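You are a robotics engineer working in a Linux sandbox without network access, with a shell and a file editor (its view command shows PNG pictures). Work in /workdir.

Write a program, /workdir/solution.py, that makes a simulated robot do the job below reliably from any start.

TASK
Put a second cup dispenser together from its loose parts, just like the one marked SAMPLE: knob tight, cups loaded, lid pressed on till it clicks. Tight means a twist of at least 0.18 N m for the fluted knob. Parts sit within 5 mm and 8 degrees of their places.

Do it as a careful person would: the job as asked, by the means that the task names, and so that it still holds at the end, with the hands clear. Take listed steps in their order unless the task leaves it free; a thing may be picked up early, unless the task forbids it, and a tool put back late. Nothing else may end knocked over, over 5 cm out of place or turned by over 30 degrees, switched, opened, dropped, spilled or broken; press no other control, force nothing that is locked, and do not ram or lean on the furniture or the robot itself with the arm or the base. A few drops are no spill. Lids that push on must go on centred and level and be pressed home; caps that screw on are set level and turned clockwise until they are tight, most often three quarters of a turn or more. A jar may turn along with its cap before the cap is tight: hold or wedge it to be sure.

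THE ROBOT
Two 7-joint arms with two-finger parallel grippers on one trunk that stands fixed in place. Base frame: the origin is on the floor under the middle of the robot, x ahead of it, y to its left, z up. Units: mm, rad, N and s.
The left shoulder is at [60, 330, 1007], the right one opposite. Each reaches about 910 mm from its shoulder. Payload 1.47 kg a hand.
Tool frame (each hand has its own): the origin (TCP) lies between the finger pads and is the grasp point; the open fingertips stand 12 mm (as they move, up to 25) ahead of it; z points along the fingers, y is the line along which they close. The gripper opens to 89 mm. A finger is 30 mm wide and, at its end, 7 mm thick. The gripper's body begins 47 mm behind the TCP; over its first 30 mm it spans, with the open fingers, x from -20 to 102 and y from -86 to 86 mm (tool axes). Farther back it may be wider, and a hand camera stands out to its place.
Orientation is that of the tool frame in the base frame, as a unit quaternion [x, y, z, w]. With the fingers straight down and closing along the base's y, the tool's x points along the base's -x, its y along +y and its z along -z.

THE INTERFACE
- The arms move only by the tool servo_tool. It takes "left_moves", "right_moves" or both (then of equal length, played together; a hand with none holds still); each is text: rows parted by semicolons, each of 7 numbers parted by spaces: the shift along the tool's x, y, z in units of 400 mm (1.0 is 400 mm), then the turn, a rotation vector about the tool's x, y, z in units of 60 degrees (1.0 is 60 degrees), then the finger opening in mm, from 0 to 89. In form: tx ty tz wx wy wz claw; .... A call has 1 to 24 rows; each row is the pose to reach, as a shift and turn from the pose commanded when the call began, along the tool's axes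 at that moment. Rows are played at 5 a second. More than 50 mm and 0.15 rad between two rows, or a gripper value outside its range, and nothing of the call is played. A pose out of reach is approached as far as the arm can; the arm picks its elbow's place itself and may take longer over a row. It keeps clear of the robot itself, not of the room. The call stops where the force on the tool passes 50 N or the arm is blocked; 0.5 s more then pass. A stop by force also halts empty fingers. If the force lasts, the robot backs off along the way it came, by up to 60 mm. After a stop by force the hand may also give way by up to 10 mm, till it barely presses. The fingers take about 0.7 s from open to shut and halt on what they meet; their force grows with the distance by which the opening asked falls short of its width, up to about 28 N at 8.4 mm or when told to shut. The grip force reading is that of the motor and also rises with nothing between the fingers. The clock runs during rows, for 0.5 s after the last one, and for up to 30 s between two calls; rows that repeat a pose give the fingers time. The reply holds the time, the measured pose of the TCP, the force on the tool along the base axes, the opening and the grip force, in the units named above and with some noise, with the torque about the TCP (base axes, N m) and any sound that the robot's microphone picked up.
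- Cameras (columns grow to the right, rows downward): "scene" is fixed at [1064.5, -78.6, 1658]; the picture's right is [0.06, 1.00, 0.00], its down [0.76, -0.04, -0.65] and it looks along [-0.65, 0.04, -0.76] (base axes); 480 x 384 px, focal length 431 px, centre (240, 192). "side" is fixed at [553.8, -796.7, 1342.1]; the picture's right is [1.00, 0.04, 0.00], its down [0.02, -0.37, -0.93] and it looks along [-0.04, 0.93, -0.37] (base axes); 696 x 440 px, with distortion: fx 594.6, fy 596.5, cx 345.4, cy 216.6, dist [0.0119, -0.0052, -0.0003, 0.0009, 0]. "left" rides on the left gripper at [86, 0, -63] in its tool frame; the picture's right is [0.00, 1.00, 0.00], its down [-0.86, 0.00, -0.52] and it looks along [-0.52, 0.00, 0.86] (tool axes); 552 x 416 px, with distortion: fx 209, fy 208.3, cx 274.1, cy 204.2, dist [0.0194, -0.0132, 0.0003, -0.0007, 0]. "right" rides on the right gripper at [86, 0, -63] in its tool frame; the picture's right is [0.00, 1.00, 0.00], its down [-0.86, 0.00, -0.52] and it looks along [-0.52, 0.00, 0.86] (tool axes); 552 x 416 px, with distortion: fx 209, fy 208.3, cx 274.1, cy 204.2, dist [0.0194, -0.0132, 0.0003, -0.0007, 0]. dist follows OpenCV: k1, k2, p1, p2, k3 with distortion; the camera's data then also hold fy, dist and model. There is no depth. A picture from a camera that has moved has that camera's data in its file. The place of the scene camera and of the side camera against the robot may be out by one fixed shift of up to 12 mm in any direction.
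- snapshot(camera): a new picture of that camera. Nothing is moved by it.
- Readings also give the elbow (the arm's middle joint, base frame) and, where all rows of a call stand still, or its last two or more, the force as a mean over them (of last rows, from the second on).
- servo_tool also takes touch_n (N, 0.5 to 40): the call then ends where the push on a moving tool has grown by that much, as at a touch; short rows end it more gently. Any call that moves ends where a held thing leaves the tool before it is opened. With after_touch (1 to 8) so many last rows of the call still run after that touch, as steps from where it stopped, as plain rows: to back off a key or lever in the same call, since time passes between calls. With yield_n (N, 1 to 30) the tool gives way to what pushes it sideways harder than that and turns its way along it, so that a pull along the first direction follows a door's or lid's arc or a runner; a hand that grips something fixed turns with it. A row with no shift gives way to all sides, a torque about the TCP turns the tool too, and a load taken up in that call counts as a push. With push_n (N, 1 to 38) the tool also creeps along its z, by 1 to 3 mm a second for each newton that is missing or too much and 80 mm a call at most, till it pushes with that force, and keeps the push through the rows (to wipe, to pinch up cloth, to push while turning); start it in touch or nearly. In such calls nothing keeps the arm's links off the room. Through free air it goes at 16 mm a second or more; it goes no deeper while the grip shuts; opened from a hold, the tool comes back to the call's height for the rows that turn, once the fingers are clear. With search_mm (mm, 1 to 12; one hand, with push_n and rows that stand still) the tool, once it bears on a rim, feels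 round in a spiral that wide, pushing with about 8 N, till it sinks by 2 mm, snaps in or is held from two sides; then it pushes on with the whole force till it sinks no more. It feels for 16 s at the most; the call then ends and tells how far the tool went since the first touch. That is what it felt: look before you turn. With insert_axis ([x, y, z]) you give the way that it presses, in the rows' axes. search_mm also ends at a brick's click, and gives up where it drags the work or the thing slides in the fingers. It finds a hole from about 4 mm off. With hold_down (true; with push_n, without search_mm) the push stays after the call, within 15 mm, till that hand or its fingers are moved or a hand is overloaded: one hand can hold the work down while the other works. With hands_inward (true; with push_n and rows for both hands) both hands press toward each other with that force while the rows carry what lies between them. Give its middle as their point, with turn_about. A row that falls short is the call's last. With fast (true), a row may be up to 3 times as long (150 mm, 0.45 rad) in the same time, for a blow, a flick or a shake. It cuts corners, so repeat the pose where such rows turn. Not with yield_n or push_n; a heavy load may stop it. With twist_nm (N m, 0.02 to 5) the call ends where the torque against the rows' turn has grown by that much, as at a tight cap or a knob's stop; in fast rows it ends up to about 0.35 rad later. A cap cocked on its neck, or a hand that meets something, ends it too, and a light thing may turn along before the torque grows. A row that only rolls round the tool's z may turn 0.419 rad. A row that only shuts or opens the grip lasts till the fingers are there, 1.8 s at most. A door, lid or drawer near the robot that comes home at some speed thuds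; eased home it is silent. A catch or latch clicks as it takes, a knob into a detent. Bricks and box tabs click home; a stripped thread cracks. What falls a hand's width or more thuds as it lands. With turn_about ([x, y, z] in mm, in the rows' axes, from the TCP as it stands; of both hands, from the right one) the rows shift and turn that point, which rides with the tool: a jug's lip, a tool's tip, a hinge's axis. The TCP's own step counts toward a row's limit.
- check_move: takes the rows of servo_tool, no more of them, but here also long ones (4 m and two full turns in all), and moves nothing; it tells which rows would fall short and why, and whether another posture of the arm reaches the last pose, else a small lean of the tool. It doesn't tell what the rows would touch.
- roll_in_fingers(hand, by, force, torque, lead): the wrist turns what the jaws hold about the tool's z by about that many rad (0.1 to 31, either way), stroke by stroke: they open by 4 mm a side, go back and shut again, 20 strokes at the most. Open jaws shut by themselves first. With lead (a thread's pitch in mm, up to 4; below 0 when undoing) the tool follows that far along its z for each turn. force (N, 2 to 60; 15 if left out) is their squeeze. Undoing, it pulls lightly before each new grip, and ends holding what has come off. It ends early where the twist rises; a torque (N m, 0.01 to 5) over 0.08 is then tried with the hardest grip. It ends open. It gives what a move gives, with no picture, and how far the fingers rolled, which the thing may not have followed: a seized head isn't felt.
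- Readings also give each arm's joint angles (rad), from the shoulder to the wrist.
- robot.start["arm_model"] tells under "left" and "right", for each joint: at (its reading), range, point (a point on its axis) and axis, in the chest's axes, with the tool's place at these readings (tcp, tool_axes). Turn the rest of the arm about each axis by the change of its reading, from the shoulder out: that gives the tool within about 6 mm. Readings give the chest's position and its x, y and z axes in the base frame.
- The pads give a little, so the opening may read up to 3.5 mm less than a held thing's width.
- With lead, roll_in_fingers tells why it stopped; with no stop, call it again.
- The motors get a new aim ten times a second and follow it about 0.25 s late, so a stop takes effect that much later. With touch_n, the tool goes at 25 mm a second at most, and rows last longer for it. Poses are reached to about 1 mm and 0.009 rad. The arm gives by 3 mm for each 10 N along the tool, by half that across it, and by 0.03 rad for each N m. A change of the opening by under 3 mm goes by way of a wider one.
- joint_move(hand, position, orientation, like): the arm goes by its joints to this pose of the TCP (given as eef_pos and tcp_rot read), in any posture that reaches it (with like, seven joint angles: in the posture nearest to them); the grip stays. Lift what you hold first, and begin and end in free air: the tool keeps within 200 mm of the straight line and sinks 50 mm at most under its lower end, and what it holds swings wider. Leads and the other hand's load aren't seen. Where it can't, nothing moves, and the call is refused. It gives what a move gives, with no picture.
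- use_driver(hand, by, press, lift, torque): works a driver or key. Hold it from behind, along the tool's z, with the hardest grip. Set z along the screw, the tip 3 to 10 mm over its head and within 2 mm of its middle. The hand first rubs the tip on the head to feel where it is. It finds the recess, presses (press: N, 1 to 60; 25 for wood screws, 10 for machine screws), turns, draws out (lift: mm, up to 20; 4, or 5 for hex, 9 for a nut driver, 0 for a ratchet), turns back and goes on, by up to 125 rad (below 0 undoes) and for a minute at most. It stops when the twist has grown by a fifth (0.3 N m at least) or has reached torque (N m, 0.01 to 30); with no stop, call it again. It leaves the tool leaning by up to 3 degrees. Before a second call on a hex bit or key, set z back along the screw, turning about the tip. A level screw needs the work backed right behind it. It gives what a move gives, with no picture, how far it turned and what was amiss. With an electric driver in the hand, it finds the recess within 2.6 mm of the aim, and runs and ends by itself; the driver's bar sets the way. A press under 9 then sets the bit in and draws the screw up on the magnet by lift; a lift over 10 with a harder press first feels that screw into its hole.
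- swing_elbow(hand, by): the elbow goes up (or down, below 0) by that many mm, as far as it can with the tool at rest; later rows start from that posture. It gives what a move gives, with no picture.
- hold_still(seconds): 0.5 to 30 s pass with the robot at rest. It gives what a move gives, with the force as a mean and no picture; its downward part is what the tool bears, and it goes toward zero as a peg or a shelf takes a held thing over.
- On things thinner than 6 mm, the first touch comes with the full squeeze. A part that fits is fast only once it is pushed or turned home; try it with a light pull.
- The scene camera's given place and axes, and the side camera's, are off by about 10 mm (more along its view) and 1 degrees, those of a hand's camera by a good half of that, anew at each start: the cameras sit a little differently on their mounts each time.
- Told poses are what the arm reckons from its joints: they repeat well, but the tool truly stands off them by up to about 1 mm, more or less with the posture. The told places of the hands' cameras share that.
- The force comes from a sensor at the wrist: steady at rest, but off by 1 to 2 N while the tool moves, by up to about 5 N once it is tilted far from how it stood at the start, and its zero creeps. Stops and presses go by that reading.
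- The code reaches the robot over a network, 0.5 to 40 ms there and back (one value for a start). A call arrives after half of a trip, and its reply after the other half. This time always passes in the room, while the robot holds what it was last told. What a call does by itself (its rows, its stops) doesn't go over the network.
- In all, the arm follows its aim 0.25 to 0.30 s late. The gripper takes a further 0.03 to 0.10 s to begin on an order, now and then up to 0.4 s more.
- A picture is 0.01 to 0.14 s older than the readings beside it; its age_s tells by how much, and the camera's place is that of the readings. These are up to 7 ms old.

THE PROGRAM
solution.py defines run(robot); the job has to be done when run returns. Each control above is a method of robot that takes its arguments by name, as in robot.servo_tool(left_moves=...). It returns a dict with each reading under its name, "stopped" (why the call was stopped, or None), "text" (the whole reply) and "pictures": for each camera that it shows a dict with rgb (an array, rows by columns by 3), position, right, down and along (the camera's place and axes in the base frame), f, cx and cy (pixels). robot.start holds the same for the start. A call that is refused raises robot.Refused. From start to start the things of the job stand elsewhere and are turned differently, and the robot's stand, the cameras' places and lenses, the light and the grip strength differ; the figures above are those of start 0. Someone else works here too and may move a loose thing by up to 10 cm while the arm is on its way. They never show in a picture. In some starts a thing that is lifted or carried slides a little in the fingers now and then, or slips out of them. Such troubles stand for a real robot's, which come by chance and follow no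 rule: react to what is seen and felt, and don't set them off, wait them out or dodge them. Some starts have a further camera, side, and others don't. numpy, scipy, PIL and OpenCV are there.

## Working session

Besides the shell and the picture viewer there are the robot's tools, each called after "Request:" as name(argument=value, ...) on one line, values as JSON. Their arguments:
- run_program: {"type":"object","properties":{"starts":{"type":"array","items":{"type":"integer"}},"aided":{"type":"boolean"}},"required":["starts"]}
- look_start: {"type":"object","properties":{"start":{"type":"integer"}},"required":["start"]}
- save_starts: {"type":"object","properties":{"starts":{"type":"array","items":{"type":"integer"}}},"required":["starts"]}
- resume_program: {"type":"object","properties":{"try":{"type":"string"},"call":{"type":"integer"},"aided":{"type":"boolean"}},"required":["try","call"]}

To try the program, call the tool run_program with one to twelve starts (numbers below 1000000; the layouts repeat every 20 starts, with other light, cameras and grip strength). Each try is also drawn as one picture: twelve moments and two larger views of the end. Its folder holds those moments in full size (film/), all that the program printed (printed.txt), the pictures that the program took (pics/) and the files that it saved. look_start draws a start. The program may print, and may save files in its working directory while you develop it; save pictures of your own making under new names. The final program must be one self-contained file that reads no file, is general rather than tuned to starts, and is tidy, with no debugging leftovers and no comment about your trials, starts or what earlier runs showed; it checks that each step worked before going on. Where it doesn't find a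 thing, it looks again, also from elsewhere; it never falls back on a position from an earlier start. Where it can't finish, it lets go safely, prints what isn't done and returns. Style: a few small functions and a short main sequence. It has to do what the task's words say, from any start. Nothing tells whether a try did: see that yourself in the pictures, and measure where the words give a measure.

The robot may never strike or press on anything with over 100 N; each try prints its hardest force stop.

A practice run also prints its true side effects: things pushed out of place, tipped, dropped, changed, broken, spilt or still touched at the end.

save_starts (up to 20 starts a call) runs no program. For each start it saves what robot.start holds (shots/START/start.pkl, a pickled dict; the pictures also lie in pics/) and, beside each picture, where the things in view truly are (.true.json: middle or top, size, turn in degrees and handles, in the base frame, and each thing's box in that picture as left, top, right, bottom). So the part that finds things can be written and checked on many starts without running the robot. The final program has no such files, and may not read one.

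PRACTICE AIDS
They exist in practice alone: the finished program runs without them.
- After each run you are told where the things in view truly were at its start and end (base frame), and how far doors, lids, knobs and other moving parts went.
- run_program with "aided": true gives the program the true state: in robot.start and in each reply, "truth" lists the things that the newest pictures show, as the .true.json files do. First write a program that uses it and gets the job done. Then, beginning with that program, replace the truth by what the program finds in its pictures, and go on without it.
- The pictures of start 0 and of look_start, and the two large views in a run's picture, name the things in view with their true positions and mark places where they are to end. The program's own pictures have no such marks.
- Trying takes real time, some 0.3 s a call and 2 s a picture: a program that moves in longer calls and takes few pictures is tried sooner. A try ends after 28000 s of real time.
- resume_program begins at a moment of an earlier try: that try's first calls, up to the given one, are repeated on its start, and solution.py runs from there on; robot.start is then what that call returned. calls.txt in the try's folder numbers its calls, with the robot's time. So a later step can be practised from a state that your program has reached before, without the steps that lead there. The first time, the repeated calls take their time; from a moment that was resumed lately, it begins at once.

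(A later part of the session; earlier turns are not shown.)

Request:
run_program(starts=[45,46,47,48,49,50,51,52,53,54,55,56], aided=true)

```text
start 45: the program ran to its end; ended at 516 s after 252 calls; force stops 0; side effects: none; picture: runs/015_start45/film.png
truly, at the start (base frame, mm): dispenser base middle [499.0, -46.0, 930.0], turned -43.0 degrees; drip dish middle [326.0, 21.0, 909.0], turned -9.0 degrees; square column middle [642.0, -56.0, 981.0], turned -53.0 degrees; ring bracket middle [695.0, -198.0, 912.0], turned -58.0 degrees; collar middle [429.0, 71.0, 917.0], turned -43.0 degrees; clear tube middle [692.0, -5.0, 937.0], turned 48.0 degrees; cup stack middle [544.0, -200.0, 968.0], turned -179.0 degrees; fluted knob middle [384.0, -33.0, 908.0], turned 133.0 degrees; dispenser lid middle [622.0, 50.0, 915.0], turned -45.0 degrees; sample cup dispenser middle [538.0, 162.0, 1031.0], turned 10.0 degrees
truly, at the end (base frame, mm): dispenser base middle [499.0, -46.0, 930.0], turned -43.0 degrees; drip dish middle [483.0, -63.0, 925.0], turned -67.0 degrees; square column middle [531.0, -11.0, 997.0], turned -43.0 degrees; ring bracket middle [499.0, -45.0, 1055.0], turned -43.0 degrees; collar middle [482.0, -64.0, 1060.0], turned -70.0 degrees; clear tube middle [482.0, -64.0, 1102.0], turned 34.0 degrees; cup stack middle [482.0, -64.0, 1066.0], turned -159.0 degrees; fluted knob middle [531.0, -11.0, 1075.0], turned -158.0 degrees; dispenser lid middle [482.0, -64.0, 1147.0], turned -43.0 degrees; gift bag cord middle [679.0, 450.0, 1276.0]
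truly, parts that move: scanner power key slides from 0 (shut) to 2 (open) mm: -0 at the start, -0 to -0 on the way, -0 at the end; scan key slides from 0 (shut) to 2 (open) mm: -0 at the start, -0 to -0 on the way, -0 at the end; blank ticket holder slides from 0 (shut) to 1533 (open) mm: 0 at the start, 0 to 0 on the way, 0 at the end
The dispenser is assembled.
 27  475 CLEAR lid [327.  21.]
 68  596 grip bracket [ 0.4  0.  -0.3  0. ] 77 [ 2.  -0.1 -1.6  0.5] 101 SLID
222 1214 grip cups [-0.1 -0.2  0.2  0. ] 106 [ 1.3 -0.1 -2.   0.1] 161 SLID
241 1284 grip lid [-0.2  0.  -0.   0. ] 27 [ 1.6  0.1 -0.1  0.9] 51 SLID 
real s 1319 cpu 143 calls 252

start 46: the program ran to its end; ended at 527 s after 256 calls; force stops 0; side effects: none; picture: runs/015_start46/film.png
truly, at the start (base frame, mm): dispenser base middle [537.0, 28.0, 930.0], turned -45.0 degrees; drip dish middle [345.0, 148.0, 909.0], turned -34.0 degrees; square column middle [609.0, -43.0, 981.0], turned -21.0 degrees; ring bracket middle [644.0, -143.0, 912.0], turned 158.0 degrees; collar middle [452.0, 95.0, 917.0], turned -47.0 degrees; clear tube middle [716.0, 63.0, 937.0], turned 91.0 degrees; cup stack middle [473.0, -72.0, 968.0], turned -126.0 degrees; fluted knob middle [374.0, 70.0, 908.0], turned 12.0 degrees; dispenser lid middle [645.0, 124.0, 915.0], turned -37.0 degrees; sample cup dispenser middle [537.0, 233.0, 1031.0], turned 10.0 degrees
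truly, at the end (base frame, mm): dispenser base middle [537.0, 30.0, 930.0], turned -49.0 degrees; drip dish middle [520.0, 14.0, 925.0], turned -82.0 degrees; square column middle [573.0, 61.0, 997.0], turned -49.0 degrees; ring bracket middle [538.0, 30.0, 1055.0], turned -49.0 degrees; collar middle [518.0, 14.0, 1060.0], turned -32.0 degrees; clear tube middle [519.0, 14.0, 1102.0], turned 86.0 degrees; cup stack middle [518.0, 14.0, 1066.0], turned -106.0 degrees; fluted knob middle [573.0, 61.0, 1075.0], turned 13.0 degrees; dispenser lid middle [519.0, 14.0, 1147.0], turned -12.0 degrees; sample cup dispenser middle [537.0, 233.0, 1031.0], turned 10.0 degrees; gift bag cord middle [679.0, 521.0, 1276.0]
truly, parts that move: blank ticket holder slides from 0 (shut) to 1533 (open) mm: 0 at the start, 0 to 0 on the way, 0 at the end; scanner power key slides from 0 (shut) to 2 (open) mm: -0 at the start, -0 to -0 on the way, -0 at the end; scan key slides from 0 (shut) to 2 (open) mm: -0 at the start, -0 to -0 on the way, -0 at the end
The dispenser is assembled.
 28  425 CLEAR lid [345. 148.] 
real s 1322 cpu 145 calls 256

start 47: the program ran to its end; ended at 512 s after 249 calls; force stops 0; side effects: none; picture: runs/015_start47/film.png
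truly, at the start (base frame, mm): dispenser base middle [550.0, -10.0, 930.0], turned -90.0 degrees; drip dish middle [443.0, 114.0, 909.0], turned 166.0 degrees; square column middle [546.0, -147.0, 981.0], turned -95.0 degrees; ring bracket middle [457.0, -204.0, 912.0], turned -15.0 degrees; collar middle [466.0, 216.0, 917.0], turned -132.0 degrees; clear tube middle [569.0, -310.0, 937.0], turned -89.0 degrees; cup stack middle [608.0, -176.0, 968.0], turned -89.0 degrees; fluted knob middle [556.0, 159.0, 908.0], turned 59.0 degrees; dispenser lid middle [702.0, -62.0, 915.0], turned 35.0 degrees; sample cup dispenser middle [694.0, 134.0, 1031.0], turned -35.0 degrees
truly, at the end (base frame, mm): dispenser base middle [550.0, -10.0, 930.0], turned -90.0 degrees; drip dish middle [527.0, -10.0, 925.0], turned 151.0 degrees; square column middle [598.0, -11.0, 997.0], turned -90.0 degrees; ring bracket middle [551.0, -10.0, 1055.0], turned -90.0 degrees; collar middle [526.0, -11.0, 1060.0], turned -131.0 degrees; clear tube middle [526.0, -10.0, 1102.0], turned -61.0 degrees; cup stack middle [526.0, -11.0, 1066.0], turned -75.0 degrees; fluted knob middle [597.0, -11.0, 1075.0], turned 78.0 degrees; dispenser lid middle [526.0, -10.0, 1147.0], turned 5.0 degrees
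truly, parts that move: scanner power key slides from 0 (shut) to 2 (open) mm: -0 at the start, -0 to -0 on the way, -0 at the end; scan key slides from 0 (shut) to 2 (open) mm: -0 at the start, -0 to -0 on the way, -0 at the end; blank ticket holder slides from 0 (shut) to 1533 (open) mm: 0 at the start, 0 to 0 on the way, 0 at the end; single cup ticket holder slides from 0 (shut) to 1045 (open) mm: 0 at the start, 0 to 0 on the way, 0 at the end
Setback: the collar is not where it was
The dispenser is assembled.
 54  540 grip bracket [ 0.4 -0.  -0.3 -0. ] 78 [ 2.4 -0.2 -1.9  0.5] 107 SLID
221 1211 grip cups [0.2 0.1 0.2 0. ] 34 [-4.7  0.1 10.2 -0.6] 125 SLID 
real s 1315 cpu 148 calls 249

start 48: the program ran to its end; ended at 486 s after 241 calls; force stops 0; side effects: none; picture: runs/015_start48/film.png
truly, at the start (base frame, mm): dispenser base middle [537.0, -42.0, 930.0], turned -45.0 degrees; drip dish middle [383.0, -26.0, 909.0], turned -104.0 degrees; square column middle [637.0, -139.0, 981.0], turned -62.0 degrees; ring bracket middle [694.0, -242.0, 912.0], turned -21.0 degrees; collar middle [427.0, 79.0, 917.0], turned -45.0 degrees; clear tube middle [696.0, 37.0, 937.0], turned -173.0 degrees; cup stack middle [554.0, -222.0, 968.0], turned -109.0 degrees; fluted knob middle [325.0, 24.0, 908.0], turned 12.0 degrees; dispenser lid middle [681.0, -89.0, 915.0], turned 135.0 degrees; sample cup dispenser middle [538.0, 162.0, 1031.0], turned 10.0 degrees
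truly, at the end (base frame, mm): dispenser base middle [537.0, -41.0, 930.0], turned -48.0 degrees; drip dish middle [518.0, -58.0, 925.0], turned -77.0 degrees; square column middle [572.0, -9.0, 997.0], turned -48.0 degrees; ring bracket middle [537.0, -41.0, 1055.0], turned -48.0 degrees; collar middle [518.0, -58.0, 1060.0], turned -75.0 degrees; clear tube middle [518.0, -58.0, 1102.0], turned 138.0 degrees; cup stack middle [518.0, -59.0, 1066.0], turned -97.0 degrees; fluted knob middle [572.0, -10.0, 1075.0], turned 33.0 degrees; dispenser lid middle [517.0, -58.0, 1147.0], turned 86.0 degrees; gift bag cord middle [679.0, 450.0, 1276.0]
truly, parts that move: scanner power key slides from 0 (shut) to 2 (open) mm: -0 at the start, -0 to -0 on the way, -0 at the end; scan key slides from 0 (shut) to 2 (open) mm: -0 at the start, -0 to -0 on the way, -0 at the end; blank ticket holder slides from 0 (shut) to 1533 (open) mm: 0 at the start, 0 to 0 on the way, 0 at the end
The dispenser is assembled.
 
real s 1235 cpu 130 calls 241

start 49: the program ran to its end; ended at 579 s after 278 calls; force stops 0; side effects: none; picture: runs/015_start49/film.png
truly, at the start (base frame, mm): dispenser base middle [573.0, 64.0, 930.0], turned -45.0 degrees; drip dish middle [632.0, -120.0, 909.0], turned -44.0 degrees; square column middle [653.0, -19.0, 981.0], turned -39.0 degrees; ring bracket middle [724.0, -149.0, 912.0], turned -44.0 degrees; collar middle [405.0, 122.0, 917.0], turned -68.0 degrees; clear tube middle [744.0, 40.0, 937.0], turned -177.0 degrees; cup stack middle [450.0, 25.0, 968.0], turned -138.0 degrees; fluted knob middle [536.0, -64.0, 908.0], turned 58.0 degrees; dispenser lid middle [701.0, 181.0, 915.0], turned -58.0 degrees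; sample cup dispenser middle [573.0, 268.0, 1031.0], turned 10.0 degrees
truly, at the end (base frame, mm): dispenser base middle [573.0, 64.0, 930.0], turned -45.0 degrees; drip dish middle [556.0, 47.0, 925.0], turned 16.0 degrees; square column middle [607.0, 97.0, 997.0], turned -45.0 degrees; ring bracket middle [574.0, 65.0, 1055.0], turned -45.0 degrees; collar middle [555.0, 46.0, 1060.0], turned -38.0 degrees; clear tube middle [555.0, 46.0, 1102.0], turned -177.0 degrees; cup stack middle [555.0, 46.0, 1066.0], turned -138.0 degrees; fluted knob middle [607.0, 97.0, 1075.0], turned 47.0 degrees; dispenser lid middle [555.0, 46.0, 1147.0], turned -119.0 degrees; sample cup dispenser middle [573.0, 268.0, 1031.0], turned 10.0 degrees
truly, parts that move: scanner power key slides from 0 (shut) to 2 (open) mm: -0 at the start, -0 to -0 on the way, -0 at the end; scan key slides from 0 (shut) to 2 (open) mm: -0 at the start, -0 to -0 on the way, -0 at the end; blank ticket holder slides from 0 (shut) to 1533 (open) mm: 0 at the start, 0 to 0 on the way, 0 at the end
Setback: the column slipped out of the fingers
The dispenser is assembled.
 28  468 CLEAR lid [ 631. -120.]
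 77  624 grip column [-0.1 -0.1 -0.4  0.1] 90 [-0.6 -0.4  1.9  0. ] 144 SLID 
real s 1355 cpu 149 calls 278

start 50: the program ran to its end; ended at 506 s after 254 calls; force stops 0; side effects: none; picture: runs/015_start50/film.png
truly, at the start (base frame, mm): dispenser base middle [502.0, -7.0, 930.0], turned -45.0 degrees; drip dish middle [327.0, 22.0, 909.0], turned 102.0 degrees; square column middle [642.0, -41.0, 981.0], turned -37.0 degrees; ring bracket middle [552.0, -184.0, 912.0], turned -34.0 degrees; collar middle [415.0, 70.0, 917.0], turned -32.0 degrees; clear tube middle [679.0, 38.0, 937.0], turned -93.0 degrees; cup stack middle [400.0, -119.0, 968.0], turned -88.0 degrees; fluted knob middle [345.0, 140.0, 908.0], turned 53.0 degrees; dispenser lid middle [587.0, 85.0, 915.0], turned -45.0 degrees; sample cup dispenser middle [502.0, 197.0, 1031.0], turned 10.0 degrees; coin print paper cup middle [726.0, 277.0, 931.0], turned -82.0 degrees; flat gift bag middle [649.0, 490.0, 1108.0], turned -45.0 degrees
truly, at the end (base frame, mm): dispenser base middle [498.0, -5.0, 930.0], turned -49.0 degrees; drip dish middle [480.0, -20.0, 925.0], turned 68.0 degrees; square column middle [534.0, 26.0, 997.0], turned -49.0 degrees; ring bracket middle [499.0, -5.0, 1055.0], turned -49.0 degrees; collar middle [479.0, -22.0, 1060.0], turned -16.0 degrees; clear tube middle [479.0, -22.0, 1102.0], turned -96.0 degrees; cup stack middle [479.0, -21.0, 1066.0], turned -79.0 degrees; fluted knob middle [533.0, 26.0, 1075.0], turned 87.0 degrees; dispenser lid middle [479.0, -22.0, 1147.0], turned -32.0 degrees; gift bag cord middle [644.0, 485.0, 1276.0]; sample cup dispenser middle [502.0, 197.0, 1031.0], turned 10.0 degrees; flat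 gift bag middle [649.0, 490.0, 1108.0], turned -45.0 degrees
truly, parts that move: scanner power key slides from 0 (shut) to 2 (open) mm: -0 at the start, -0 to -0 on the way, -0 at the end; blank ticket holder slides from 0 (shut) to 1533 (open) mm: 0 at the start, 0 to 0 on the way, 0 at the end; scan key slides from 0 (shut) to 2 (open) mm: -0 at the start, -0 to -0 on the way, -0 at the end
The dispenser is assembled.
 28  462 CLEAR lid [326.  22.] 
real s 1229 cpu 144 calls 254

start 51: the program ran to its end; ended at 609 s after 298 calls; force stops 0; side effects: none; picture: runs/015_start51/film.png
truly, at the start (base frame, mm): dispenser base middle [438.0, -38.0, 930.0], turned 3.0 degrees; drip dish middle [411.0, 137.0, 909.0], turned 89.0 degrees; square column middle [445.0, -155.0, 981.0], turned -122.0 degrees; ring bracket middle [453.0, -286.0, 912.0], turned 115.0 degrees; collar middle [501.0, 131.0, 917.0], turned -95.0 degrees; clear tube middle [570.0, -174.0, 937.0], turned -4.0 degrees; cup stack middle [651.0, -180.0, 968.0], turned -156.0 degrees; fluted knob middle [400.0, 69.0, 908.0], turned -85.0 degrees; dispenser lid middle [575.0, -63.0, 915.0], turned -70.0 degrees; sample cup dispenser middle [644.0, 84.0, 1031.0], turned -35.0 degrees; scanner power key middle [635.0, -280.0, 924.0], slid to -0.0 (shut 0.0, open 2.0); scan key middle [667.0, -280.0, 924.0], slid to -0.0 (shut 0.0, open 2.0)
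truly, at the end (base frame, mm): dispenser base middle [425.0, -35.0, 930.0], turned -15.0 degrees; drip dish middle [419.0, -59.0, 925.0], turned 91.0 degrees; square column middle [437.0, 11.0, 997.0], turned -105.0 degrees; ring bracket middle [425.0, -34.0, 1055.0], turned -15.0 degrees; collar middle [419.0, -58.0, 1060.0], turned -82.0 degrees; clear tube middle [418.0, -57.0, 1102.0], turned 10.0 degrees; cup stack middle [418.0, -58.0, 1066.0], turned -137.0 degrees; fluted knob middle [437.0, 11.0, 1075.0], turned -1.0 degrees; dispenser lid middle [418.0, -58.0, 1147.0], turned -115.0 degrees
truly, parts that move: scanner power key slides from 0 (shut) to 2 (open) mm: -0 at the start, -0 to -0 on the way, -0 at the end; scan key slides from 0 (shut) to 2 (open) mm: -0 at the start, -0 to -0 on the way, -0 at the end; blank ticket holder slides from 0 (shut) to 1533 (open) mm: 0 at the start, 0 to 0 on the way, 0 at the end
Setback: the dish slipped out of the fingers
Setback: the base is not where it was
The dispenser is assembled.
 65  584 grip column [-0.  -0.1 -0.2  0. ] 112 [ 0.1  0.   1.3 -0.4] 160 SLID
208 1163 grip collar [-0.6  0.1 -0.  -0. ] 187 [-3.4  0.1 -0.1  1.6] 271 SLID 
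real s 1477 cpu 172 calls 298

start 52: the program ran to its end; ended at 811 s after 335 calls; force stops 0; side effects: none; picture: runs/015_start52/film.png
truly, at the start (base frame, mm): dispenser base middle [521.0, 5.0, 930.0], turned -42.0 degrees; drip dish middle [343.0, 86.0, 909.0], turned 75.0 degrees; square column middle [538.0, -116.0, 981.0], turned -31.0 degrees; ring bracket middle [719.0, -177.0, 912.0], turned 163.0 degrees; collar middle [432.0, 128.0, 917.0], turned -49.0 degrees; clear tube middle [728.0, 82.0, 937.0], turned 136.0 degrees; cup stack middle [676.0, -25.0, 968.0], turned -4.0 degrees; fluted knob middle [582.0, -88.0, 908.0], turned -179.0 degrees; dispenser lid middle [651.0, 124.0, 915.0], turned 147.0 degrees; sample cup dispenser middle [537.0, 233.0, 1031.0], turned 10.0 degrees
truly, at the end (base frame, mm): dispenser base middle [514.0, 14.0, 930.0], turned -54.0 degrees; drip dish middle [494.0, -1.0, 925.0], turned 63.0 degrees; square column middle [517.0, 38.0, 932.0], turned -126.0 degrees; ring bracket middle [520.0, -35.0, 947.0], turned -126.0 degrees; collar middle [432.0, 128.0, 917.0], turned -49.0 degrees; clear tube middle [728.0, 82.0, 937.0], turned 136.0 degrees; cup stack middle [727.0, -154.0, 968.0], turned -21.0 degrees; fluted knob middle [568.0, -21.0, 936.0], turned -143.0 degrees; dispenser lid middle [344.0, 86.0, 915.0], turned 177.0 degrees; sample cup dispenser middle [537.0, 233.0, 1031.0], turned 10.0 degrees; gift bag cord middle [679.0, 521.0, 1276.0]
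truly, parts that move: scanner power key slides from 0 (shut) to 2 (open) mm: -0 at the start, -0 to -0 on the way, -0 at the end; scan key slides from 0 (shut) to 2 (open) mm: -0 at the start, -0 to -0 on the way, -0 at the end; blank ticket holder slides from 0 (shut) to 1533 (open) mm: 0 at the start, 0 to 0 on the way, 0 at the end
Setback: the knob does not show in its place
Setback: the knob does not go in
Setback: the knob is not where it was
Setback: the knob is not where it was
Setback: the knob is not where it was
Setback: the knob is not where it was
Setback: the knob is not where it was
Setback: the knob is not where it was
Not done: knob, collar, tube, cups, lid
 27  465 CLEAR lid [343.  86.]
 79  645 CLEAR cups [ 727. -152.]
255 1363       l t=542.8 n=3 [ 550.6   43.9 1124.3  -42.3   10. ] F [-0.2, 0.3, -0.1] Tz 0.0 w 40.6   thud
279 1462 CLEAR knob [ 537. -116.]
292 1521 CLEAR knob [ 537. -116.]
305 1586 CLEAR knob [ 537. -116.] 
real s 1741 cpu 226 calls 335

start 53: the program ran to its end; ended at 626 s after 310 calls; force stops 0; side effects: none; picture: runs/015_start53/film.png
truly, at the start (base frame, mm): dispenser base middle [501.0, -83.0, 930.0], turned -139.0 degrees; drip dish middle [313.0, 43.0, 909.0], turned -61.0 degrees; square column middle [602.0, -144.0, 981.0], turned -56.0 degrees; ring bracket middle [640.0, -245.0, 912.0], turned 58.0 degrees; collar middle [401.0, 82.0, 917.0], turned -55.0 degrees; clear tube middle [700.0, -25.0, 937.0], turned 109.0 degrees; cup stack middle [720.0, -183.0, 968.0], turned 77.0 degrees; fluted knob middle [616.0, 3.0, 908.0], turned 160.0 degrees; dispenser lid middle [664.0, 80.0, 915.0], turned -114.0 degrees; sample cup dispenser middle [538.0, 162.0, 1031.0], turned 10.0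 degrees; flat gift bag middle [684.0, 455.0, 1108.0], turned -45.0 degrees
truly, at the end (base frame, mm): dispenser base middle [510.0, -79.0, 930.0], turned -149.0 degrees; drip dish middle [497.0, -59.0, 925.0], turned -90.0 degrees; square column middle [534.0, -120.0, 997.0], turned -59.0 degrees; ring bracket middle [511.0, -80.0, 1055.0], turned -149.0 degrees; collar middle [497.0, -58.0, 1060.0], turned -68.0 degrees; clear tube middle [498.0, -57.0, 1102.0], turned 80.0 degrees; cup stack middle [497.0, -58.0, 1066.0], turned 91.0 degrees; fluted knob middle [534.0, -120.0, 1075.0], turned -177.0 degrees; dispenser lid middle [497.0, -57.0, 1147.0], turned -112.0 degrees; gift bag cord middle [679.0, 450.0, 1276.0]
truly, parts that move: scanner power key slides from 0 (shut) to 2 (open) mm: -0 at the start, -0 to -0 on the way, -0 at the end; scan key slides from 0 (shut) to 2 (open) mm: -0 at the start, -0 to -0 on the way, -0 at the end; blank ticket holder slides from 0 (shut) to 1533 (open) mm: 0 at the start, 0 to 0 on the way, 0 at the end
Setback: the knob does not show in its place
The dispenser is assembled.
 27  477 CLEAR lid [312.  43.]
 55  570 grip column [ 0.   0.4 -0.1  0. ] 82 [-0.6  0.5  2.2 -0.2] 110 SLID 
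real s 1504 cpu 159 calls 310

start 54: the program ran to its end; ended at 508 s after 254 calls; force stops 0; side effects: none; picture: runs/015_start54/film.png
truly, at the start (base frame, mm): dispenser base middle [400.0, 40.0, 930.0], turned -90.0 degrees; drip dish middle [304.0, 204.0, 909.0], turned -63.0 degrees; square column middle [453.0, -87.0, 981.0], turned -109.0 degrees; ring bracket middle [314.0, -139.0, 912.0], turned 170.0 degrees; collar middle [404.0, 152.0, 917.0], turned -81.0 degrees; clear tube middle [430.0, -215.0, 937.0], turned 64.0 degrees; cup stack middle [528.0, -106.0, 968.0], turned 64.0 degrees; fluted knob middle [274.0, 89.0, 908.0], turned 44.0 degrees; dispenser lid middle [572.0, 23.0, 915.0], turned -107.0 degrees; sample cup dispenser middle [544.0, 184.0, 1031.0], turned -35.0 degrees; scanner power key middle [535.0, -180.0, 924.0], slid to -0.0 (shut 0.0, open 2.0); scan key middle [567.0, -180.0, 924.0], slid to -0.0 (shut 0.0, open 2.0); pocket scanner middle [566.0, -180.0, 912.0], turned -90.0 degrees
truly, at the end (base frame, mm): dispenser base middle [397.0, 43.0, 930.0], turned -95.0 degrees; drip dish middle [372.0, 45.0, 925.0], turned -62.0 degrees; square column middle [445.0, 40.0, 997.0], turned -95.0 degrees; ring bracket middle [398.0, 43.0, 1055.0], turned -95.0 degrees; collar middle [372.0, 45.0, 1060.0], turned -74.0 degrees; clear tube middle [371.0, 45.0, 1102.0], turned 105.0 degrees; cup stack middle [373.0, 46.0, 1066.0], turned 93.0 degrees; fluted knob middle [444.0, 40.0, 1075.0], turned 118.0 degrees; dispenser lid middle [371.0, 45.0, 1147.0], turned -114.0 degrees
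truly, parts that move: scanner power key slides from 0 (shut) to 2 (open) mm: -0 at the start, -0 to -0 on the way, -0 at the end; scan key slides from 0 (shut) to 2 (open) mm: -0 at the start, -0 to -0 on the way, -0 at the end; blank ticket holder slides from 0 (shut) to 1533 (open) mm: 0 at the start, 0 to 0 on the way, 0 at the end
Setback: the bracket slipped out of the fingers
Setback: the left arm was stopped in row 1 (left hand): the held thing left the tool; the commanded pose is now the measured one
The dispenser is assembled.
244 1252 grip lid [0.7 0.  0.4 0. ] 64 [-0.7  0.   3.6  0.9] 102 SLID 
real s 1283 cpu 146 calls 254

start 55: the program ran to its end; ended at 490 s after 237 calls; force stops 0; side effects: none; picture: runs/015_start55/film.png
truly, at the start (base frame, mm): dispenser base middle [550.0, -10.0, 930.0], turned -90.0 degrees; drip dish middle [454.0, 197.0, 909.0], turned 115.0 degrees; square column middle [527.0, -105.0, 981.0], turned -92.0 degrees; ring bracket middle [523.0, -224.0, 912.0], turned 20.0 degrees; collar middle [546.0, 111.0, 917.0], turned -99.0 degrees; clear tube middle [636.0, -134.0, 937.0], turned -133.0 degrees; cup stack middle [418.0, -106.0, 968.0], turned 65.0 degrees; fluted knob middle [439.0, 73.0, 908.0], turned 68.0 degrees; dispenser lid middle [742.0, -107.0, 915.0], turned -140.0 degrees; sample cup dispenser middle [694.0, 134.0, 1031.0], turned -35.0 degrees; scanner power key middle [685.0, -230.0, 924.0], slid to -0.0 (shut 0.0, open 2.0); scan key middle [717.0, -230.0, 924.0], slid to -0.0 (shut 0.0, open 2.0)
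truly, at the end (base frame, mm): dispenser base middle [551.0, -9.0, 930.0], turned -91.0 degrees; drip dish middle [527.0, -9.0, 925.0], turned 100.0 degrees; square column middle [598.0, -10.0, 997.0], turned -91.0 degrees; ring bracket middle [552.0, -9.0, 1055.0], turned -91.0 degrees; collar middle [526.0, -9.0, 1060.0], turned -99.0 degrees; clear tube middle [526.0, -9.0, 1102.0], turned -120.0 degrees; cup stack middle [526.0, -8.0, 1066.0], turned 64.0 degrees; fluted knob middle [598.0, -10.0, 1075.0], turned 135.0 degrees; dispenser lid middle [525.0, -9.0, 1147.0], turned -141.0 degrees
truly, parts that move: scanner power key slides from 0 (shut) to 2 (open) mm: -0 at the start, -0 to -0 on the way, -0 at the end; scan key slides from 0 (shut) to 2 (open) mm: -0 at the start, -0 to -0 on the way, -0 at the end; blank ticket holder slides from 0 (shut) to 1533 (open) mm: 0 at the start, 0 to 0 on the way, 0 at the end
The dispenser is assembled.
 
real s 1264 cpu 131 calls 237

start 56: the program ran to its end; ended at 630 s after 273 calls; force stops 0; side effects: none; picture: runs/015_start56/film.png
truly, at the start (base frame, mm): dispenser base middle [447.0, 0.0, 930.0], turned -138.0 degrees; drip dish middle [372.0, 167.0, 909.0], turned 140.0 degrees; square column middle [595.0, 6.0, 981.0], turned -62.0 degrees; ring bracket middle [642.0, -109.0, 912.0], turned -127.0 degrees; collar middle [620.0, 142.0, 917.0], turned 43.0 degrees; clear tube middle [557.0, 78.0, 937.0], turned -53.0 degrees; cup stack middle [663.0, 40.0, 968.0], turned -70.0 degrees; fluted knob middle [339.0, 238.0, 908.0], turned 88.0 degrees; dispenser lid middle [285.0, 110.0, 915.0], turned -79.0 degrees; sample cup dispenser middle [502.0, 268.0, 1031.0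], turned 10.0 degrees
truly, at the end (base frame, mm): dispenser base middle [455.0, 4.0, 930.0], turned -149.0 degrees; drip dish middle [443.0, 23.0, 925.0], turned 126.0 degrees; square column middle [516.0, -89.0, 951.0], turned 20.0 degrees; ring bracket middle [455.0, -58.0, 980.0], turned -70.0 degrees; collar middle [620.0, 142.0, 917.0], turned 43.0 degrees; clear tube middle [557.0, 78.0, 937.0], turned -53.0 degrees; cup stack middle [663.0, 40.0, 968.0], turned -70.0 degrees; fluted knob middle [493.0, -26.0, 991.0], turned -176.0 degrees; dispenser lid middle [285.0, 110.0, 915.0], turned -79.0 degrees; sample cup dispenser middle [502.0, 268.0, 1031.0], turned 10.0 degrees; gift bag cord middle [644.0, 556.0, 1276.0]
truly, parts that move: blank ticket holder slides from 0 (shut) to 1533 (open) mm: 0 at the start, 0 to 0 on the way, 0 at the end; scanner power key slides from 0 (shut) to 2 (open) mm: -0 at the start, -0 to -0 on the way, -0 at the end; scan key slides from 0 (shut) to 2 (open) mm: -0 at the start, -0 to -0 on the way, -0 at the end
Setback: the knob does not show in its place
Setback: the knob is not on its stud
Setback: the knob is not where it was
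Setback: the knob is not to be seen
Setback: the knob is not to be seen
Setback: the knob is not where it was
Setback: the knob is not to be seen
Setback: the knob is not to be seen
Not done: knob, collar, tube, cups, lid
 82  620 grip knob [ 0.1  0.1  0.1 -0. ] 2 [-1.2  0.  11.6 -0.7] 42 SLID
249 1309 CLEAR knob [373. 168.] 
real s 1414 cpu 194 calls 273
```

```bash
cd /workdir; grep -n '' runs/015_start52/dev.txt | awk -F: '$1>95' | cut -d: -f2- | cut -c1-190 | awk '$1>=92 && $1<=260' | grep -v "{'fast': True}" | head -150
```

```text
 92  690       r t=204.1 n=1 [ 718.4 -154.9 1039.7   13.2   30.2] F [0.1, -0.2, 0.1] Tz 0.03 w 64.0   
 93  691       r t=205.2 n=3 [ 718.3 -154.2 1076.6   13.2   30.2] F [0.0, -0.2, 0.0] Tz 0.01 w 64.0   
 93  691 TAKE ['knob'] left [582. -88. 928.   0.   0.] [ 553.   41. 1101.   33.    0.] gap 16.5 cost 41
 93  692 route right [[587.0, -189.0, 1077.0, 13.0, 30.0], [250.0, -400.0, 1270.0, 0.0, 0.0], [250.0, -400.0, 1270.0, 0.0, 0.0]] gap 35.0 21.0
 94  697       r t=209.7 n=17 [ 248.5 -398.4 1269.9   -0.2    0.1] F [-0.1, -0.4, 0.0] Tz 0.01 w 64.0   
 94  697 route left [[250.0, 401.0, 1269.0, -0.0, 0.0], [582.0, -88.0, 1093.0, 0.0, 15.0], [582.0, -88.0, 988.0, 0.0, 0.0]] gap 24.0 24.0
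 95  702       l t=214.6 n=20 [580.7 -89.5 988.4  -0.1   0.1] F [0.2, -0.1, 0.0] Tz 0.0 w 50.3   
 96  705 confirm knob 1 like 0.52 moved [ 0.2 -0.1 -0. ] err [-0.3 -0.3]
 97  706       l t=215.8 n=3 [582.2 -88.  952.7  -0.1   0.1] F [0.0, -0.1, -0.1] Tz 0.0 w 50.3   
 98  707 confirm knob 1 like 0.47 moved [ 0.1  0.  -0. ] err [-0.2 -0.2]
 99  708       l t=216.9 n=2 [581.2 -88.2 952.3  -0.1   0. ] F [-0.1, 0.1, -0.1] Tz 0.0 w 50.3   
100  710       l t=218.6 n=6 [582.1 -87.7 927.7  -0.1  -0.3] F [-0.2, 0.1, -0.2] Tz 0.0 w 50.3 {'touch_n': 6}  
101  712       l t=219.8 n=1 [582.1 -87.7 927.7  -0.   -0.3] F [0.1, -0.1, -0.3] Tz -0.01 w 28.5   
102  714       l t=221.1 n=4 [581.3 -88.1 987.7  -0.1  -0.3] F [0.2, 0.1, -0.1] Tz 0.0 w 28.5   
102  714 route left [[529.0, -46.0, 1198.0, -0.0, 15.0], [470.0, 48.0, 1198.0, 33.0, -0.0], [515.0, 16.0, 1143.0, 33.0, -0.0]] gap 18.0 18.0
103  721       l t=224.8 n=15 [ 515.    15.6 1142.5   32.9   -0.3] F [0.1, 0.1, -0.4] Tz 0.0 w 28.5   
104  723 look, held knob true-est [ 0.3 -0.5  0.2]
104  723 grip knob [-0.  -0.1 -0.1 -0. ] 33 [ 0.7 -0.1 -0.8 -0.3] 35 
104  724 confirm base 4 like 0.44 moved [-0.1  0.8  0.2] err [-1.3  0.5]
105  728       l t=227.5 n=4 [ 552.    41.6 1117.7   32.9   -0.1] F [0.0, 0.1, -0.2] Tz -0.01 w 28.5   
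106  730 look, held knob true-est [ 0.1 -0.5 -0.1]
106  731 grip knob [-0.1  0.   0.  -0. ] 36 [-0.2  0.   0.2 -0.1] 36 
106  731 target knob [ 552.    41.2 1073. ] 47.9 base [503.6 -12.3 900. ] 47.9
107  733       l t=229.0 n=2 [ 553.1   41.3 1111.3   32.5   -0.4] F [0.0, 0.0, -0.2] Tz -0.01 w 28.5   
108  736       l t=230.7 n=7 [ 553.    41.3 1100.6   32.5   -0.4] F [0.3, -0.4, -0.3] Tz 0.01 w 28.5 {'touch_n': 6} stopped in row 6 (left hand): the force on the tool changed by as much as 
108  736 inserted knob 0.0
110  741       l t=234.2 n=3 [ 551.4   40.9 1100.7   32.9    0.2] F [0.0, -0.1, -0.1] Tz -0.01 w 28.5   
111  748       l t=237.1 n=12 [ 551.9   41.4 1100.3  -57.5    0.2] F [-0.1, -0.3, 3.0] Tz 0.03 w 28.5 {'twist_nm': 0.12}  
113  752       l t=240.4 n=3 [ 552.6   41.8 1100.9   32.4   -0.1] F [0.6, -0.5, -0.1] Tz 0.01 w 28.5   
114  760       l t=243.3 n=12 [ 552.3   40.8 1100.5  -57.5    0.1] F [1.6, -0.7, 2.1] Tz 0.02 w 28.5 {'twist_nm': 0.12}  
116  764       l t=246.9 n=3 [ 551.9   40.4 1100.1   32.5   -0.1] F [-0.2, 0.1, -0.2] Tz -0.01 w 28.5   
117  771       l t=249.9 n=12 [ 551.6   41.9 1099.6  -57.8    0.2] F [0.0, 0.2, 3.0] Tz 0.01 w 28.5 {'twist_nm': 0.12}  
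119  776       l t=253.8 n=3 [ 551.3   41.2 1099.7   32.6   -0.3] F [-0.2, -0.7, -0.3] Tz 0.01 w 28.5   
120  783       l t=256.7 n=12 [ 552.4   41.4 1099.3  -57.2   -0.1] F [-0.4, 0.0, 1.0] Tz -0.01 w 28.5 {'twist_nm': 0.12}  
122  788       l t=260.1 n=3 [ 552.2   41.3 1099.3   32.4    0. ] F [-0.2, -0.1, -0.3] Tz 0.0 w 28.5   
123  794       l t=263.1 n=12 [ 551.7   40.6 1098.9  -57.     0.1] F [0.0, -0.2, 0.6] Tz 0.02 w 28.5 {'twist_nm': 0.12}  
125  799       l t=266.6 n=3 [ 552.8   41.4 1100.6   32.7    0.1] F [-0.4, -0.4, 0.6] Tz -0.02 w 28.5   
126  805       l t=269.6 n=12 [ 552.6   41.2 1100.2  -57.5    0.4] F [-0.2, -0.5, 4.4] Tz 0.01 w 28.5 {'twist_nm': 0.12}  
128  811       l t=274.2 n=3 [ 552.7   41.4 1099.1   32.2   -0.2] F [0.4, 0.5, 0.5] Tz 0.0 w 28.5   
129  818       l t=277.1 n=12 [ 551.7   41.2 1098.8  -57.1    0.2] F [2.1, -2.1, 2.0] Tz 0.02 w 28.5 {'twist_nm': 0.12}  
131  823       l t=281.4 n=3 [ 551.9   40.4 1099.5   32.2   -0.2] F [-0.1, 0.2, -0.3] Tz 0.0 w 28.5   
132  830       l t=284.3 n=12 [ 552.    41.3 1097.4  -57.2    0. ] F [0.3, 0.1, -0.4] Tz 0.02 w 28.5 {'twist_nm': 0.12}  
134  836       l t=289.0 n=3 [ 552.1   41.6 1099.6   33.    -0.1] F [0.1, -0.1, -0.1] Tz 0.01 w 28.5   
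135  842       l t=291.9 n=12 [ 552.4   40.8 1099.1  -57.4    0. ] F [-0.3, 0.2, 3.8] Tz 0.02 w 28.5 {'twist_nm': 0.12}  
137  847       l t=295.6 n=3 [ 552.4   40.7 1098.4   32.7    0.1] F [-0.2, 0.1, -0.2] Tz 0.0 w 28.5   
138  853       l t=298.5 n=12 [ 551.9   41.4 1098.1  -57.5    0.4] F [0.2, -0.4, 2.4] Tz 0.03 w 28.5 {'twist_nm': 0.12}  
140  858       l t=302.1 n=3 [ 551.8   41.3 1098.9   32.6    0.1] F [0.4, -0.5, 0.0] Tz -0.01 w 28.5   
141  864       l t=305.1 n=12 [ 552.5   40.8 1098.2  -57.4   -0.1] F [-0.7, 0.1, 3.5] Tz 0.02 w 28.5 {'twist_nm': 0.12}  
143  869       l t=308.9 n=3 [ 552.1   41.4 1098.6   32.7   -0. ] F [0.8, -0.5, 0.0] Tz 0.01 w 28.5   
144  875       l t=311.8 n=12 [ 551.9   41.2 1098.2  -57.2    0.2] F [-0.2, 0.1, 3.5] Tz 0.03 w 28.5 {'twist_nm': 0.12}  
146  880       l t=315.4 n=3 [ 552.1   40.9 1097.8   32.6   -0. ] F [0.2, -0.5, 0.2] Tz 0.03 w 28.5   
147  887       l t=318.3 n=12 [ 552.    41.  1097.3  -57.3    0.1] F [0.5, -0.5, 2.8] Tz 0.02 w 28.5 {'twist_nm': 0.12}  
149  892       l t=321.9 n=3 [ 551.3   41.  1097.6   32.6    0.1] F [0.0, -0.3, -0.1] Tz 0.0 w 28.5   
150  899       l t=324.9 n=12 [ 552.3   41.7 1097.4  -57.6   -0. ] F [-0.3, 0.9, 2.7] Tz 0.03 w 28.5 {'twist_nm': 0.12}  
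152  904       l t=328.4 n=3 [ 552.7   40.8 1097.3   32.5    0.1] F [-0.2, 0.3, -0.2] Tz 0.0 w 28.5   
153  910       l t=331.3 n=12 [ 552.    41.2 1097.1  -57.4    0.3] F [0.7, -1.2, 2.4] Tz 0.03 w 28.5 {'twist_nm': 0.12}  
155  914       l t=334.7 n=3 [ 552.1   41.2 1097.3   32.5    0.2] F [0.2, -0.6, -0.1] Tz 0.01 w 28.5   
156  922       l t=337.7 n=12 [ 552.    41.1 1096.9  -57.6    0.3] F [0.3, -0.1, 2.4] Tz 0.03 w 28.5 {'twist_nm': 0.12}  
158  928       l t=341.3 n=3 [ 552.5   41.6 1096.    32.6   -0.1] F [-0.1, 0.1, -0.5] Tz 0.01 w 28.1   
159  937       l t=344.3 n=12 [ 551.7   41.2 1095.7  -57.5    0.2] F [1.6, -1.3, -0.3] Tz 0.03 w 28.1 {'twist_nm': 0.12}  
161  942       l t=347.8 n=3 [ 551.4   40.9 1097.    32.5    0.1] F [-0.1, 0.0, 2.3] Tz 0.0 w 28.5   
162  950       l t=350.9 n=12 [ 551.9   41.3 1096.7  -57.4    0.2] F [-0.6, 1.0, 3.0] Tz 0.02 w 28.5 {'twist_nm': 0.12}  
164  955       l t=354.7 n=3 [ 552.4   41.3 1095.    32.6   -0. ] F [-0.6, -0.2, 0.0] Tz 0.02 w 28.1   
165  965       l t=358.4 n=12 [ 552.3   40.9 1094.8  -57.2    0.2] F [-0.4, 0.0, -0.5] Tz 0.0 w 28.1 {'twist_nm': 0.12}  
167  972       l t=362.4 n=3 [ 552.3   42.  1095.6   32.6    0.2] F [0.1, -1.3, -0.5] Tz 0.01 w 28.1   
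168  980       l t=365.3 n=12 [ 552.4   41.1 1095.1  -57.3   -0.3] F [0.4, 0.0, 2.4] Tz 0.01 w 28.1 {'twist_nm': 0.12}  
170  986       l t=369.5 n=3 [ 551.9   40.9 1095.7   32.9   -0.1] F [0.3, 0.1, -0.3] Tz 0.01 w 28.1   
171  994       l t=372.4 n=12 [ 551.9   41.1 1095.3  -57.5    0.1] F [0.4, 0.0, 2.6] Tz 0.02 w 28.1 {'twist_nm': 0.12}  
173  999       l t=375.7 n=3 [ 552.9   41.6 1095.3   32.6    0.2] F [-0.6, 0.2, -0.1] Tz 0.0 w 28.1   
174 1007       l t=378.6 n=12 [ 552.4   40.9 1094.7  -57.4   -0.1] F [1.3, -1.0, -0.5] Tz 0.01 w 28.1 {'twist_nm': 0.12}  
176 1012       l t=382.0 n=3 [ 552.1   41.8 1096.6   32.5    0. ] F [0.2, -0.3, 2.2] Tz 0.01 w 28.1   
177 1019       l t=385.1 n=12 [ 551.9   40.8 1096.3  -57.3    0.3] F [1.7, -1.7, 4.2] Tz 0.02 w 28.1 {'twist_nm': 0.12}  
179 1025       l t=389.0 n=3 [ 552.4   41.7 1095.5   32.     0.3] F [0.2, -0.2, -0.3] Tz 0.01 w 28.1   
180 1032       l t=392.0 n=12 [ 552.5   40.9 1095.3  -57.1    0. ] F [1.3, -0.6, 2.5] Tz 0.04 w 28.1 {'twist_nm': 0.12}  
182 1037       l t=395.9 n=3 [ 551.3   41.2 1095.    32.8   -0.2] F [-0.1, -0.7, 0.8] Tz -0.02 w 28.1   
183 1040       l t=397.0 n=12 [ 552.1   40.7 1094.8   22.3    0. ] F [-0.6, 0.1, 0.0] Tz -0.07 w 28.1 {'twist_nm': 0.12} stopped in row 3 (left hand): the torque grew by the amount asked; th
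185 1044       l t=400.3 n=3 [ 552.3   41.6 1095.    22.3    0.1] F [-0.1, 0.1, -0.2] Tz -0.01 w 28.1   
186 1046       l t=401.4 n=3 [ 552.4   41.2 1095.    19.5   -0.2] F [0.7, 0.6, 0.1] Tz 0.09 w 28.1   
187 1048       l t=402.6 n=3 [ 551.9   41.3 1094.9   16.3    0.5] F [2.3, -0.5, 1.3] Tz 0.12 w 28.1   
188 1050       l t=403.7 n=3 [ 552.1   41.3 1094.7   13.4   -0.3] F [1.1, -0.3, 2.2] Tz 0.07 w 27.7   
189 1052       l t=404.8 n=3 [ 552.    41.  1094.3   10.1   -0.1] F [0.5, -0.5, -0.1] Tz 0.06 w 27.7   
190 1056       l t=406.7 n=3 [ 551.8   40.9 1094.7    7.3   -0.2] F [0.1, 0.0, -0.9] Tz 0.02 w 27.3   
191 1058       l t=407.9 n=3 [ 552.    41.8 1094.8    4.1    0.2] F [0.4, -0.7, -1.1] Tz 0.02 w 26.5   
192 1061       l t=409.0 n=3 [ 552.6   41.  1094.8    1.4   -0.1] F [0.7, 0.7, -0.9] Tz 0.13 w 26.5   
193 1063       l t=410.1 n=3 [ 552.1   41.  1094.8   -1.7    0.1] F [2.0, -0.7, -0.9] Tz 0.15 w 26.5   
194 1066       l t=411.3 n=3 [ 551.2   41.1 1095.1   -4.5    0.2] F [2.1, -0.3, -0.7] Tz 0.18 w 26.5   
195 1068       l t=412.4 n=3 [ 552.    40.7 1095.    -7.9   -0.2] F [1.1, -1.8, -0.7] Tz 0.18 w 26.5   
196 1071       l t=413.6 n=3 [ 550.9   40.4 1095.2  -11.3   -0.1] F [-1.1, -3.1, 0.0] Tz 0.16 w 26.1   
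197 1073       l t=414.7 n=3 [ 552.    41.2 1095.3  -13.7   -0.3] F [-2.4, -2.1, -0.4] Tz 0.08 w 26.1   
198 1076       l t=415.8 n=3 [ 552.    41.3 1095.5  -16.7    0.1] F [-1.8, -2.4, -0.2] Tz 0.16 w 26.1   
199 1079       l t=416.9 n=3 [ 552.9   42.1 1095.2  -19.6    0.2] F [-2.2, -1.1, 1.2] Tz 0.15 w 26.1   
200 1082       l t=418.1 n=3 [ 552.9   42.1 1094.9  -22.3    0.3] F [-1.4, -1.0, 2.8] Tz 0.22 w 26.1   
201 1084       l t=419.2 n=3 [ 552.6   41.8 1094.8  -26.     0.1] F [2.2, 0.7, 2.2] Tz 0.26 w 26.1   
201 1084 tight 24 0.27
202 1086       l t=420.9 n=1 [ 551.3   41.1 1092.8  -26.5   -0.4] F [-0.2, 0.0, -0.1] Tz 0.01 w 41.3   
203 1088       l t=422.1 n=3 [ 551.7   40.9 1122.5  -26.4   -0.4] F [-0.1, 0.3, -0.1] Tz 0.0 w 41.3   
204 1091 confirm base 5 like 0.20 moved [ 2.  15.4 -2.6] err [-1.1 -0.4]
204 1091 SETBACK the knob does not show in its place
205 1093       l t=424.1 n=1 [ 551.7   40.9 1122.6  -26.4   -0.4] F [-0.2, 0.0, -0.2] Tz 0.0 w 55.4   
205 1093 route left [[552.0, 41.0, 1123.0, -26.0, -0.0], [250.0, 400.0, 1270.0, -0.0, 0.0], [250.0, 400.0, 1270.0, -0.0, 0.0]] gap 31.0 23.0
206 1097       l t=427.6 n=14 [ 249.3  400.4 1269.4   -0.2    0. ] F [-0.3, 0.3, 0.0] Tz 0.0 w 55.4   
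206 1097 route left [[249.0, 400.0, 1269.0, -0.0, 0.0], [370.0, 260.0, 1250.0, -90.0, 30.0], [370.0, 260.0, 1250.0, -90.0, 30.0]] gap 145.0 134.0
207 1101       l t=431.4 n=16 [ 370.4  259.4 1249.7  -89.9   30.1] F [-0.1, 0.6, 0.7] Tz 0.01 w 88.9   
208 1102 route left [[370.0, 259.0, 1250.0, -90.0, 30.0], [400.0, 220.0, 1250.0, 0.0, 30.0], [400.0, 220.0, 1250.0, 0.0, 30.0]] gap 133.0 133.0
209 1107       l t=435.1 n=15 [ 400.9  220.8 1249.7    0.    29.9] F [-0.7, 0.9, -0.2] Tz -0.07 w 88.9   
210 1109 route left [[401.0, 221.0, 1250.0, 0.0, 30.0], [250.0, 400.0, 1270.0, -0.0, 0.0], [250.0, 400.0, 1270.0, -0.0, 0.0]] gap 155.0 139.0
211 1112       l t=437.2 n=7 [ 249.   399.5 1270.8   -0.1    0. ] F [-0.1, 0.2, -0.4] Tz 0.01 w 88.9   
211 1112 route right [[248.0, -398.0, 1270.0, -0.0, 0.0], [370.0, -260.0, 1250.0, 90.0, 30.0], [370.0, -260.0, 1250.0, 90.0, 30.0]] gap 265.0 265.0
212 1116       r t=441.1 n=16 [ 371.  -260.2 1249.9   90.    29.7] F [-0.4, -0.5, 0.1] Tz -0.01 w 88.9   
213 1118 route right [[371.0, -260.0, 1250.0, 90.0, 30.0], [400.0, -220.0, 1250.0, 0.0, 30.0], [400.0, -220.0, 1250.0, 0.0, 30.0]] gap 237.0 232.0
214 1122       r t=444.8 n=15 [ 399.5 -219.8 1249.7   -0.1   30.1] F [-0.1, -0.5, 0.0] Tz 0.05 w 88.9   
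215 1124 route right [[400.0, -220.0, 1250.0, -0.0, 30.0], [250.0, -400.0, 1270.0, 0.0, 0.0], [250.0, -400.0, 1270.0, 0.0, 0.0]] gap 261.0 232.0
216 1127       r t=446.9 n=7 [ 250.4 -400.2 1270.7    0.3    0.2] F [-0.3, -0.6, -0.1] Tz 0.02 w 88.9   
216 1136 confirm base 4 like 0.30 moved [ 2.2 15.  -3.3] err [-0.6 -0.5]
216 1136 confirm knob 1 like 0.47 moved [ 0.7 -0.   0. ] err [-0.6 -0.3]
216 1137 confirm collar 1 like 0.27 moved [ 0.8 -0.4  0. ] err [-1.   0.5]
216 1138 confirm tube 1 like 0.58 moved [-0.  -0.8 -0. ] err [0.2 0. ]
216 1138 confirm cups 1 like 0.49 moved [ 0.  -1.7 -0. ] err [-0.6 -0. ]
216 1138 confirm lid 1 like 0.51 moved [ 0.2 -0.6  0. ] err [-1.  -0.7]
216 1138 survey base:[-0.6 -0.5 -0. ]8.6 sample:[-0.7  0.1  0. ]0.7 tube:[0.2 0.  0. ] collar:[-1.   0.5 -0. ] dish:[-1.   0.4 -0. ] lid:[-1.  -0.7  0. ] column:[-7.7  7.9 -0. ]8.6 bracket:[
216 1142 TAKE ['knob'] left [ 550.   44. 1097.  -42.   10.] [ 543.   48. 1103.   30.   10.] gap 11.9 cost 62
216 1142 route left [[249.0, 400.0, 1271.0, -0.0, 0.0], [550.0, 44.0, 1157.0, -42.0, 10.0], [550.0, 44.0, 1157.0, -42.0, 10.0]] gap 42.0 42.0
217 1152       l t=457.9 n=13 [ 551.8   44.6 1156.5  -41.9   10. ] F [-0.3, 0.4, 0.4] Tz 0.01 w 50.7   
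218 1154 confirm knob 1 like 0.34 moved [ 0.1 -0.4  0. ] err [-0.3 -0.6]
219 1155       l t=459.2 n=3 [ 550.8   44.3 1121.8  -41.7    9.9] F [-0.4, 0.6, -0.1] Tz 0.01 w 50.7   
220 1158 confirm knob 1 like 0.41 moved [0.2 0.2 0. ] err [-0.4 -0.3]
221 1159       l t=460.3 n=2 [ 550.9   42.8 1121.8  -42.4   10.2] F [-0.4, 0.6, 0.0] Tz 0.0 w 50.7   
222 1160       l t=462.0 n=6 [ 549.2   44.1 1097.7  -42.4    9.9] F [-0.6, 0.4, 0.1] Tz 0.0 w 50.7 {'touch_n': 6}  
223 1162       l t=463.2 n=1 [ 549.3   44.1 1097.7  -41.7    9.9] F [-0.3, 0.5, 0.2] Tz 0.0 w 28.1   
224 1165       l t=464.5 n=4 [ 549.3   44.3 1157.2  -41.7    9.9] F [-0.4, 0.5, -2.5] Tz -0.01 w 28.1   
224 1165 route left [[549.0, 44.0, 1157.0, -42.0, 10.0], [503.0, 26.0, 1146.0, 30.0, 10.0], [503.0, 26.0, 1146.0, 30.0, 10.0]] gap 51.0 26.0
225 1171       l t=467.6 n=12 [ 503.2   25.3 1146.4   29.1    9.9] F [-0.5, 0.4, -2.6] Tz -0.02 w 28.1   
226 1172 look, held knob true-est [ 0.3 -0.3  0.3]
226 1173 grip knob [-0.1 -0.1 -0.2 -0. ] 30 [ 0.1 -0.1 -0.5 -0.1] 30 
226 1174 confirm base 4 like 0.14 moved [ 0.1  0.4 -8.6] err [-0.7 -0.2]
227 1178       l t=470.5 n=4 [ 548.7   40.5 1120.1   30.    10. ] F [-1.1, 0.2, -2.3] Tz 0.0 w 28.1   
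228 1181 look, held knob true-est [-0.  -0.5 -4.6]
228 1181 grip knob [-0.1 -0.1 -0.2 -0. ] 26 [ 0.9 -0.  -1.1 -0.6] 30 
228 1181 target knob [ 552.1   42.2 1073. ] 36.1 base [493.8  -0.3 900. ] 36.0
229 1185       l t=472.1 n=2 [ 548.    40.3 1113.2   29.5    9.9] F [-1.1, -0.4, -2.4] Tz 0.0 w 28.1   
230 1188       l t=473.4 n=7 [ 548.8   40.4 1110.2   29.5   10.2] F [-0.5, 0.4, -2.1] Tz -0.01 w 28.1 {'touch_n': 6} stopped in row 4 (left hand): the force on the tool changed by as much as
230 1188 inserted knob 6.9
231 1190       l t=474.3 n=2 [ 548.6   40.6 1123.8   29.6   10. ] F [-0.6, 0.4, -2.4] Tz -0.01 w 28.1   
231 1190 route left [[451.0, 99.0, 1299.0, 30.0, 10.0], [420.0, 80.0, 1299.0, 30.0, 10.0], [510.0, 18.0, 1145.0, 30.0, 10.0]] gap 54.0 4.0
232 1198       l t=477.8 n=13 [ 509.9   17.1 1144.2   29.6   10. ] F [-0.3, 0.5, -2.6] Tz -0.01 w 28.1   
233 1199 look, held knob true-est [-0.1 -0.1 -3.9]
233 1201 grip knob [ 0.  -0.1 -0.  -0. ] 27 [ 1.  -0.  -0.8 -0.5] 29 
233 1204 confirm base 4 like 0.18 moved [ 0.9 -0.1  0. ] err [0.  0.3]
234 1209       l t=480.7 n=4 [ 549.8   40.6 1120.    29.6    9.9] F [-0.7, 0.1, -2.5] Tz 0.0 w 28.1   
235 1210 look, held knob true-est [ 0.1 -0.7 -4.7]
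```

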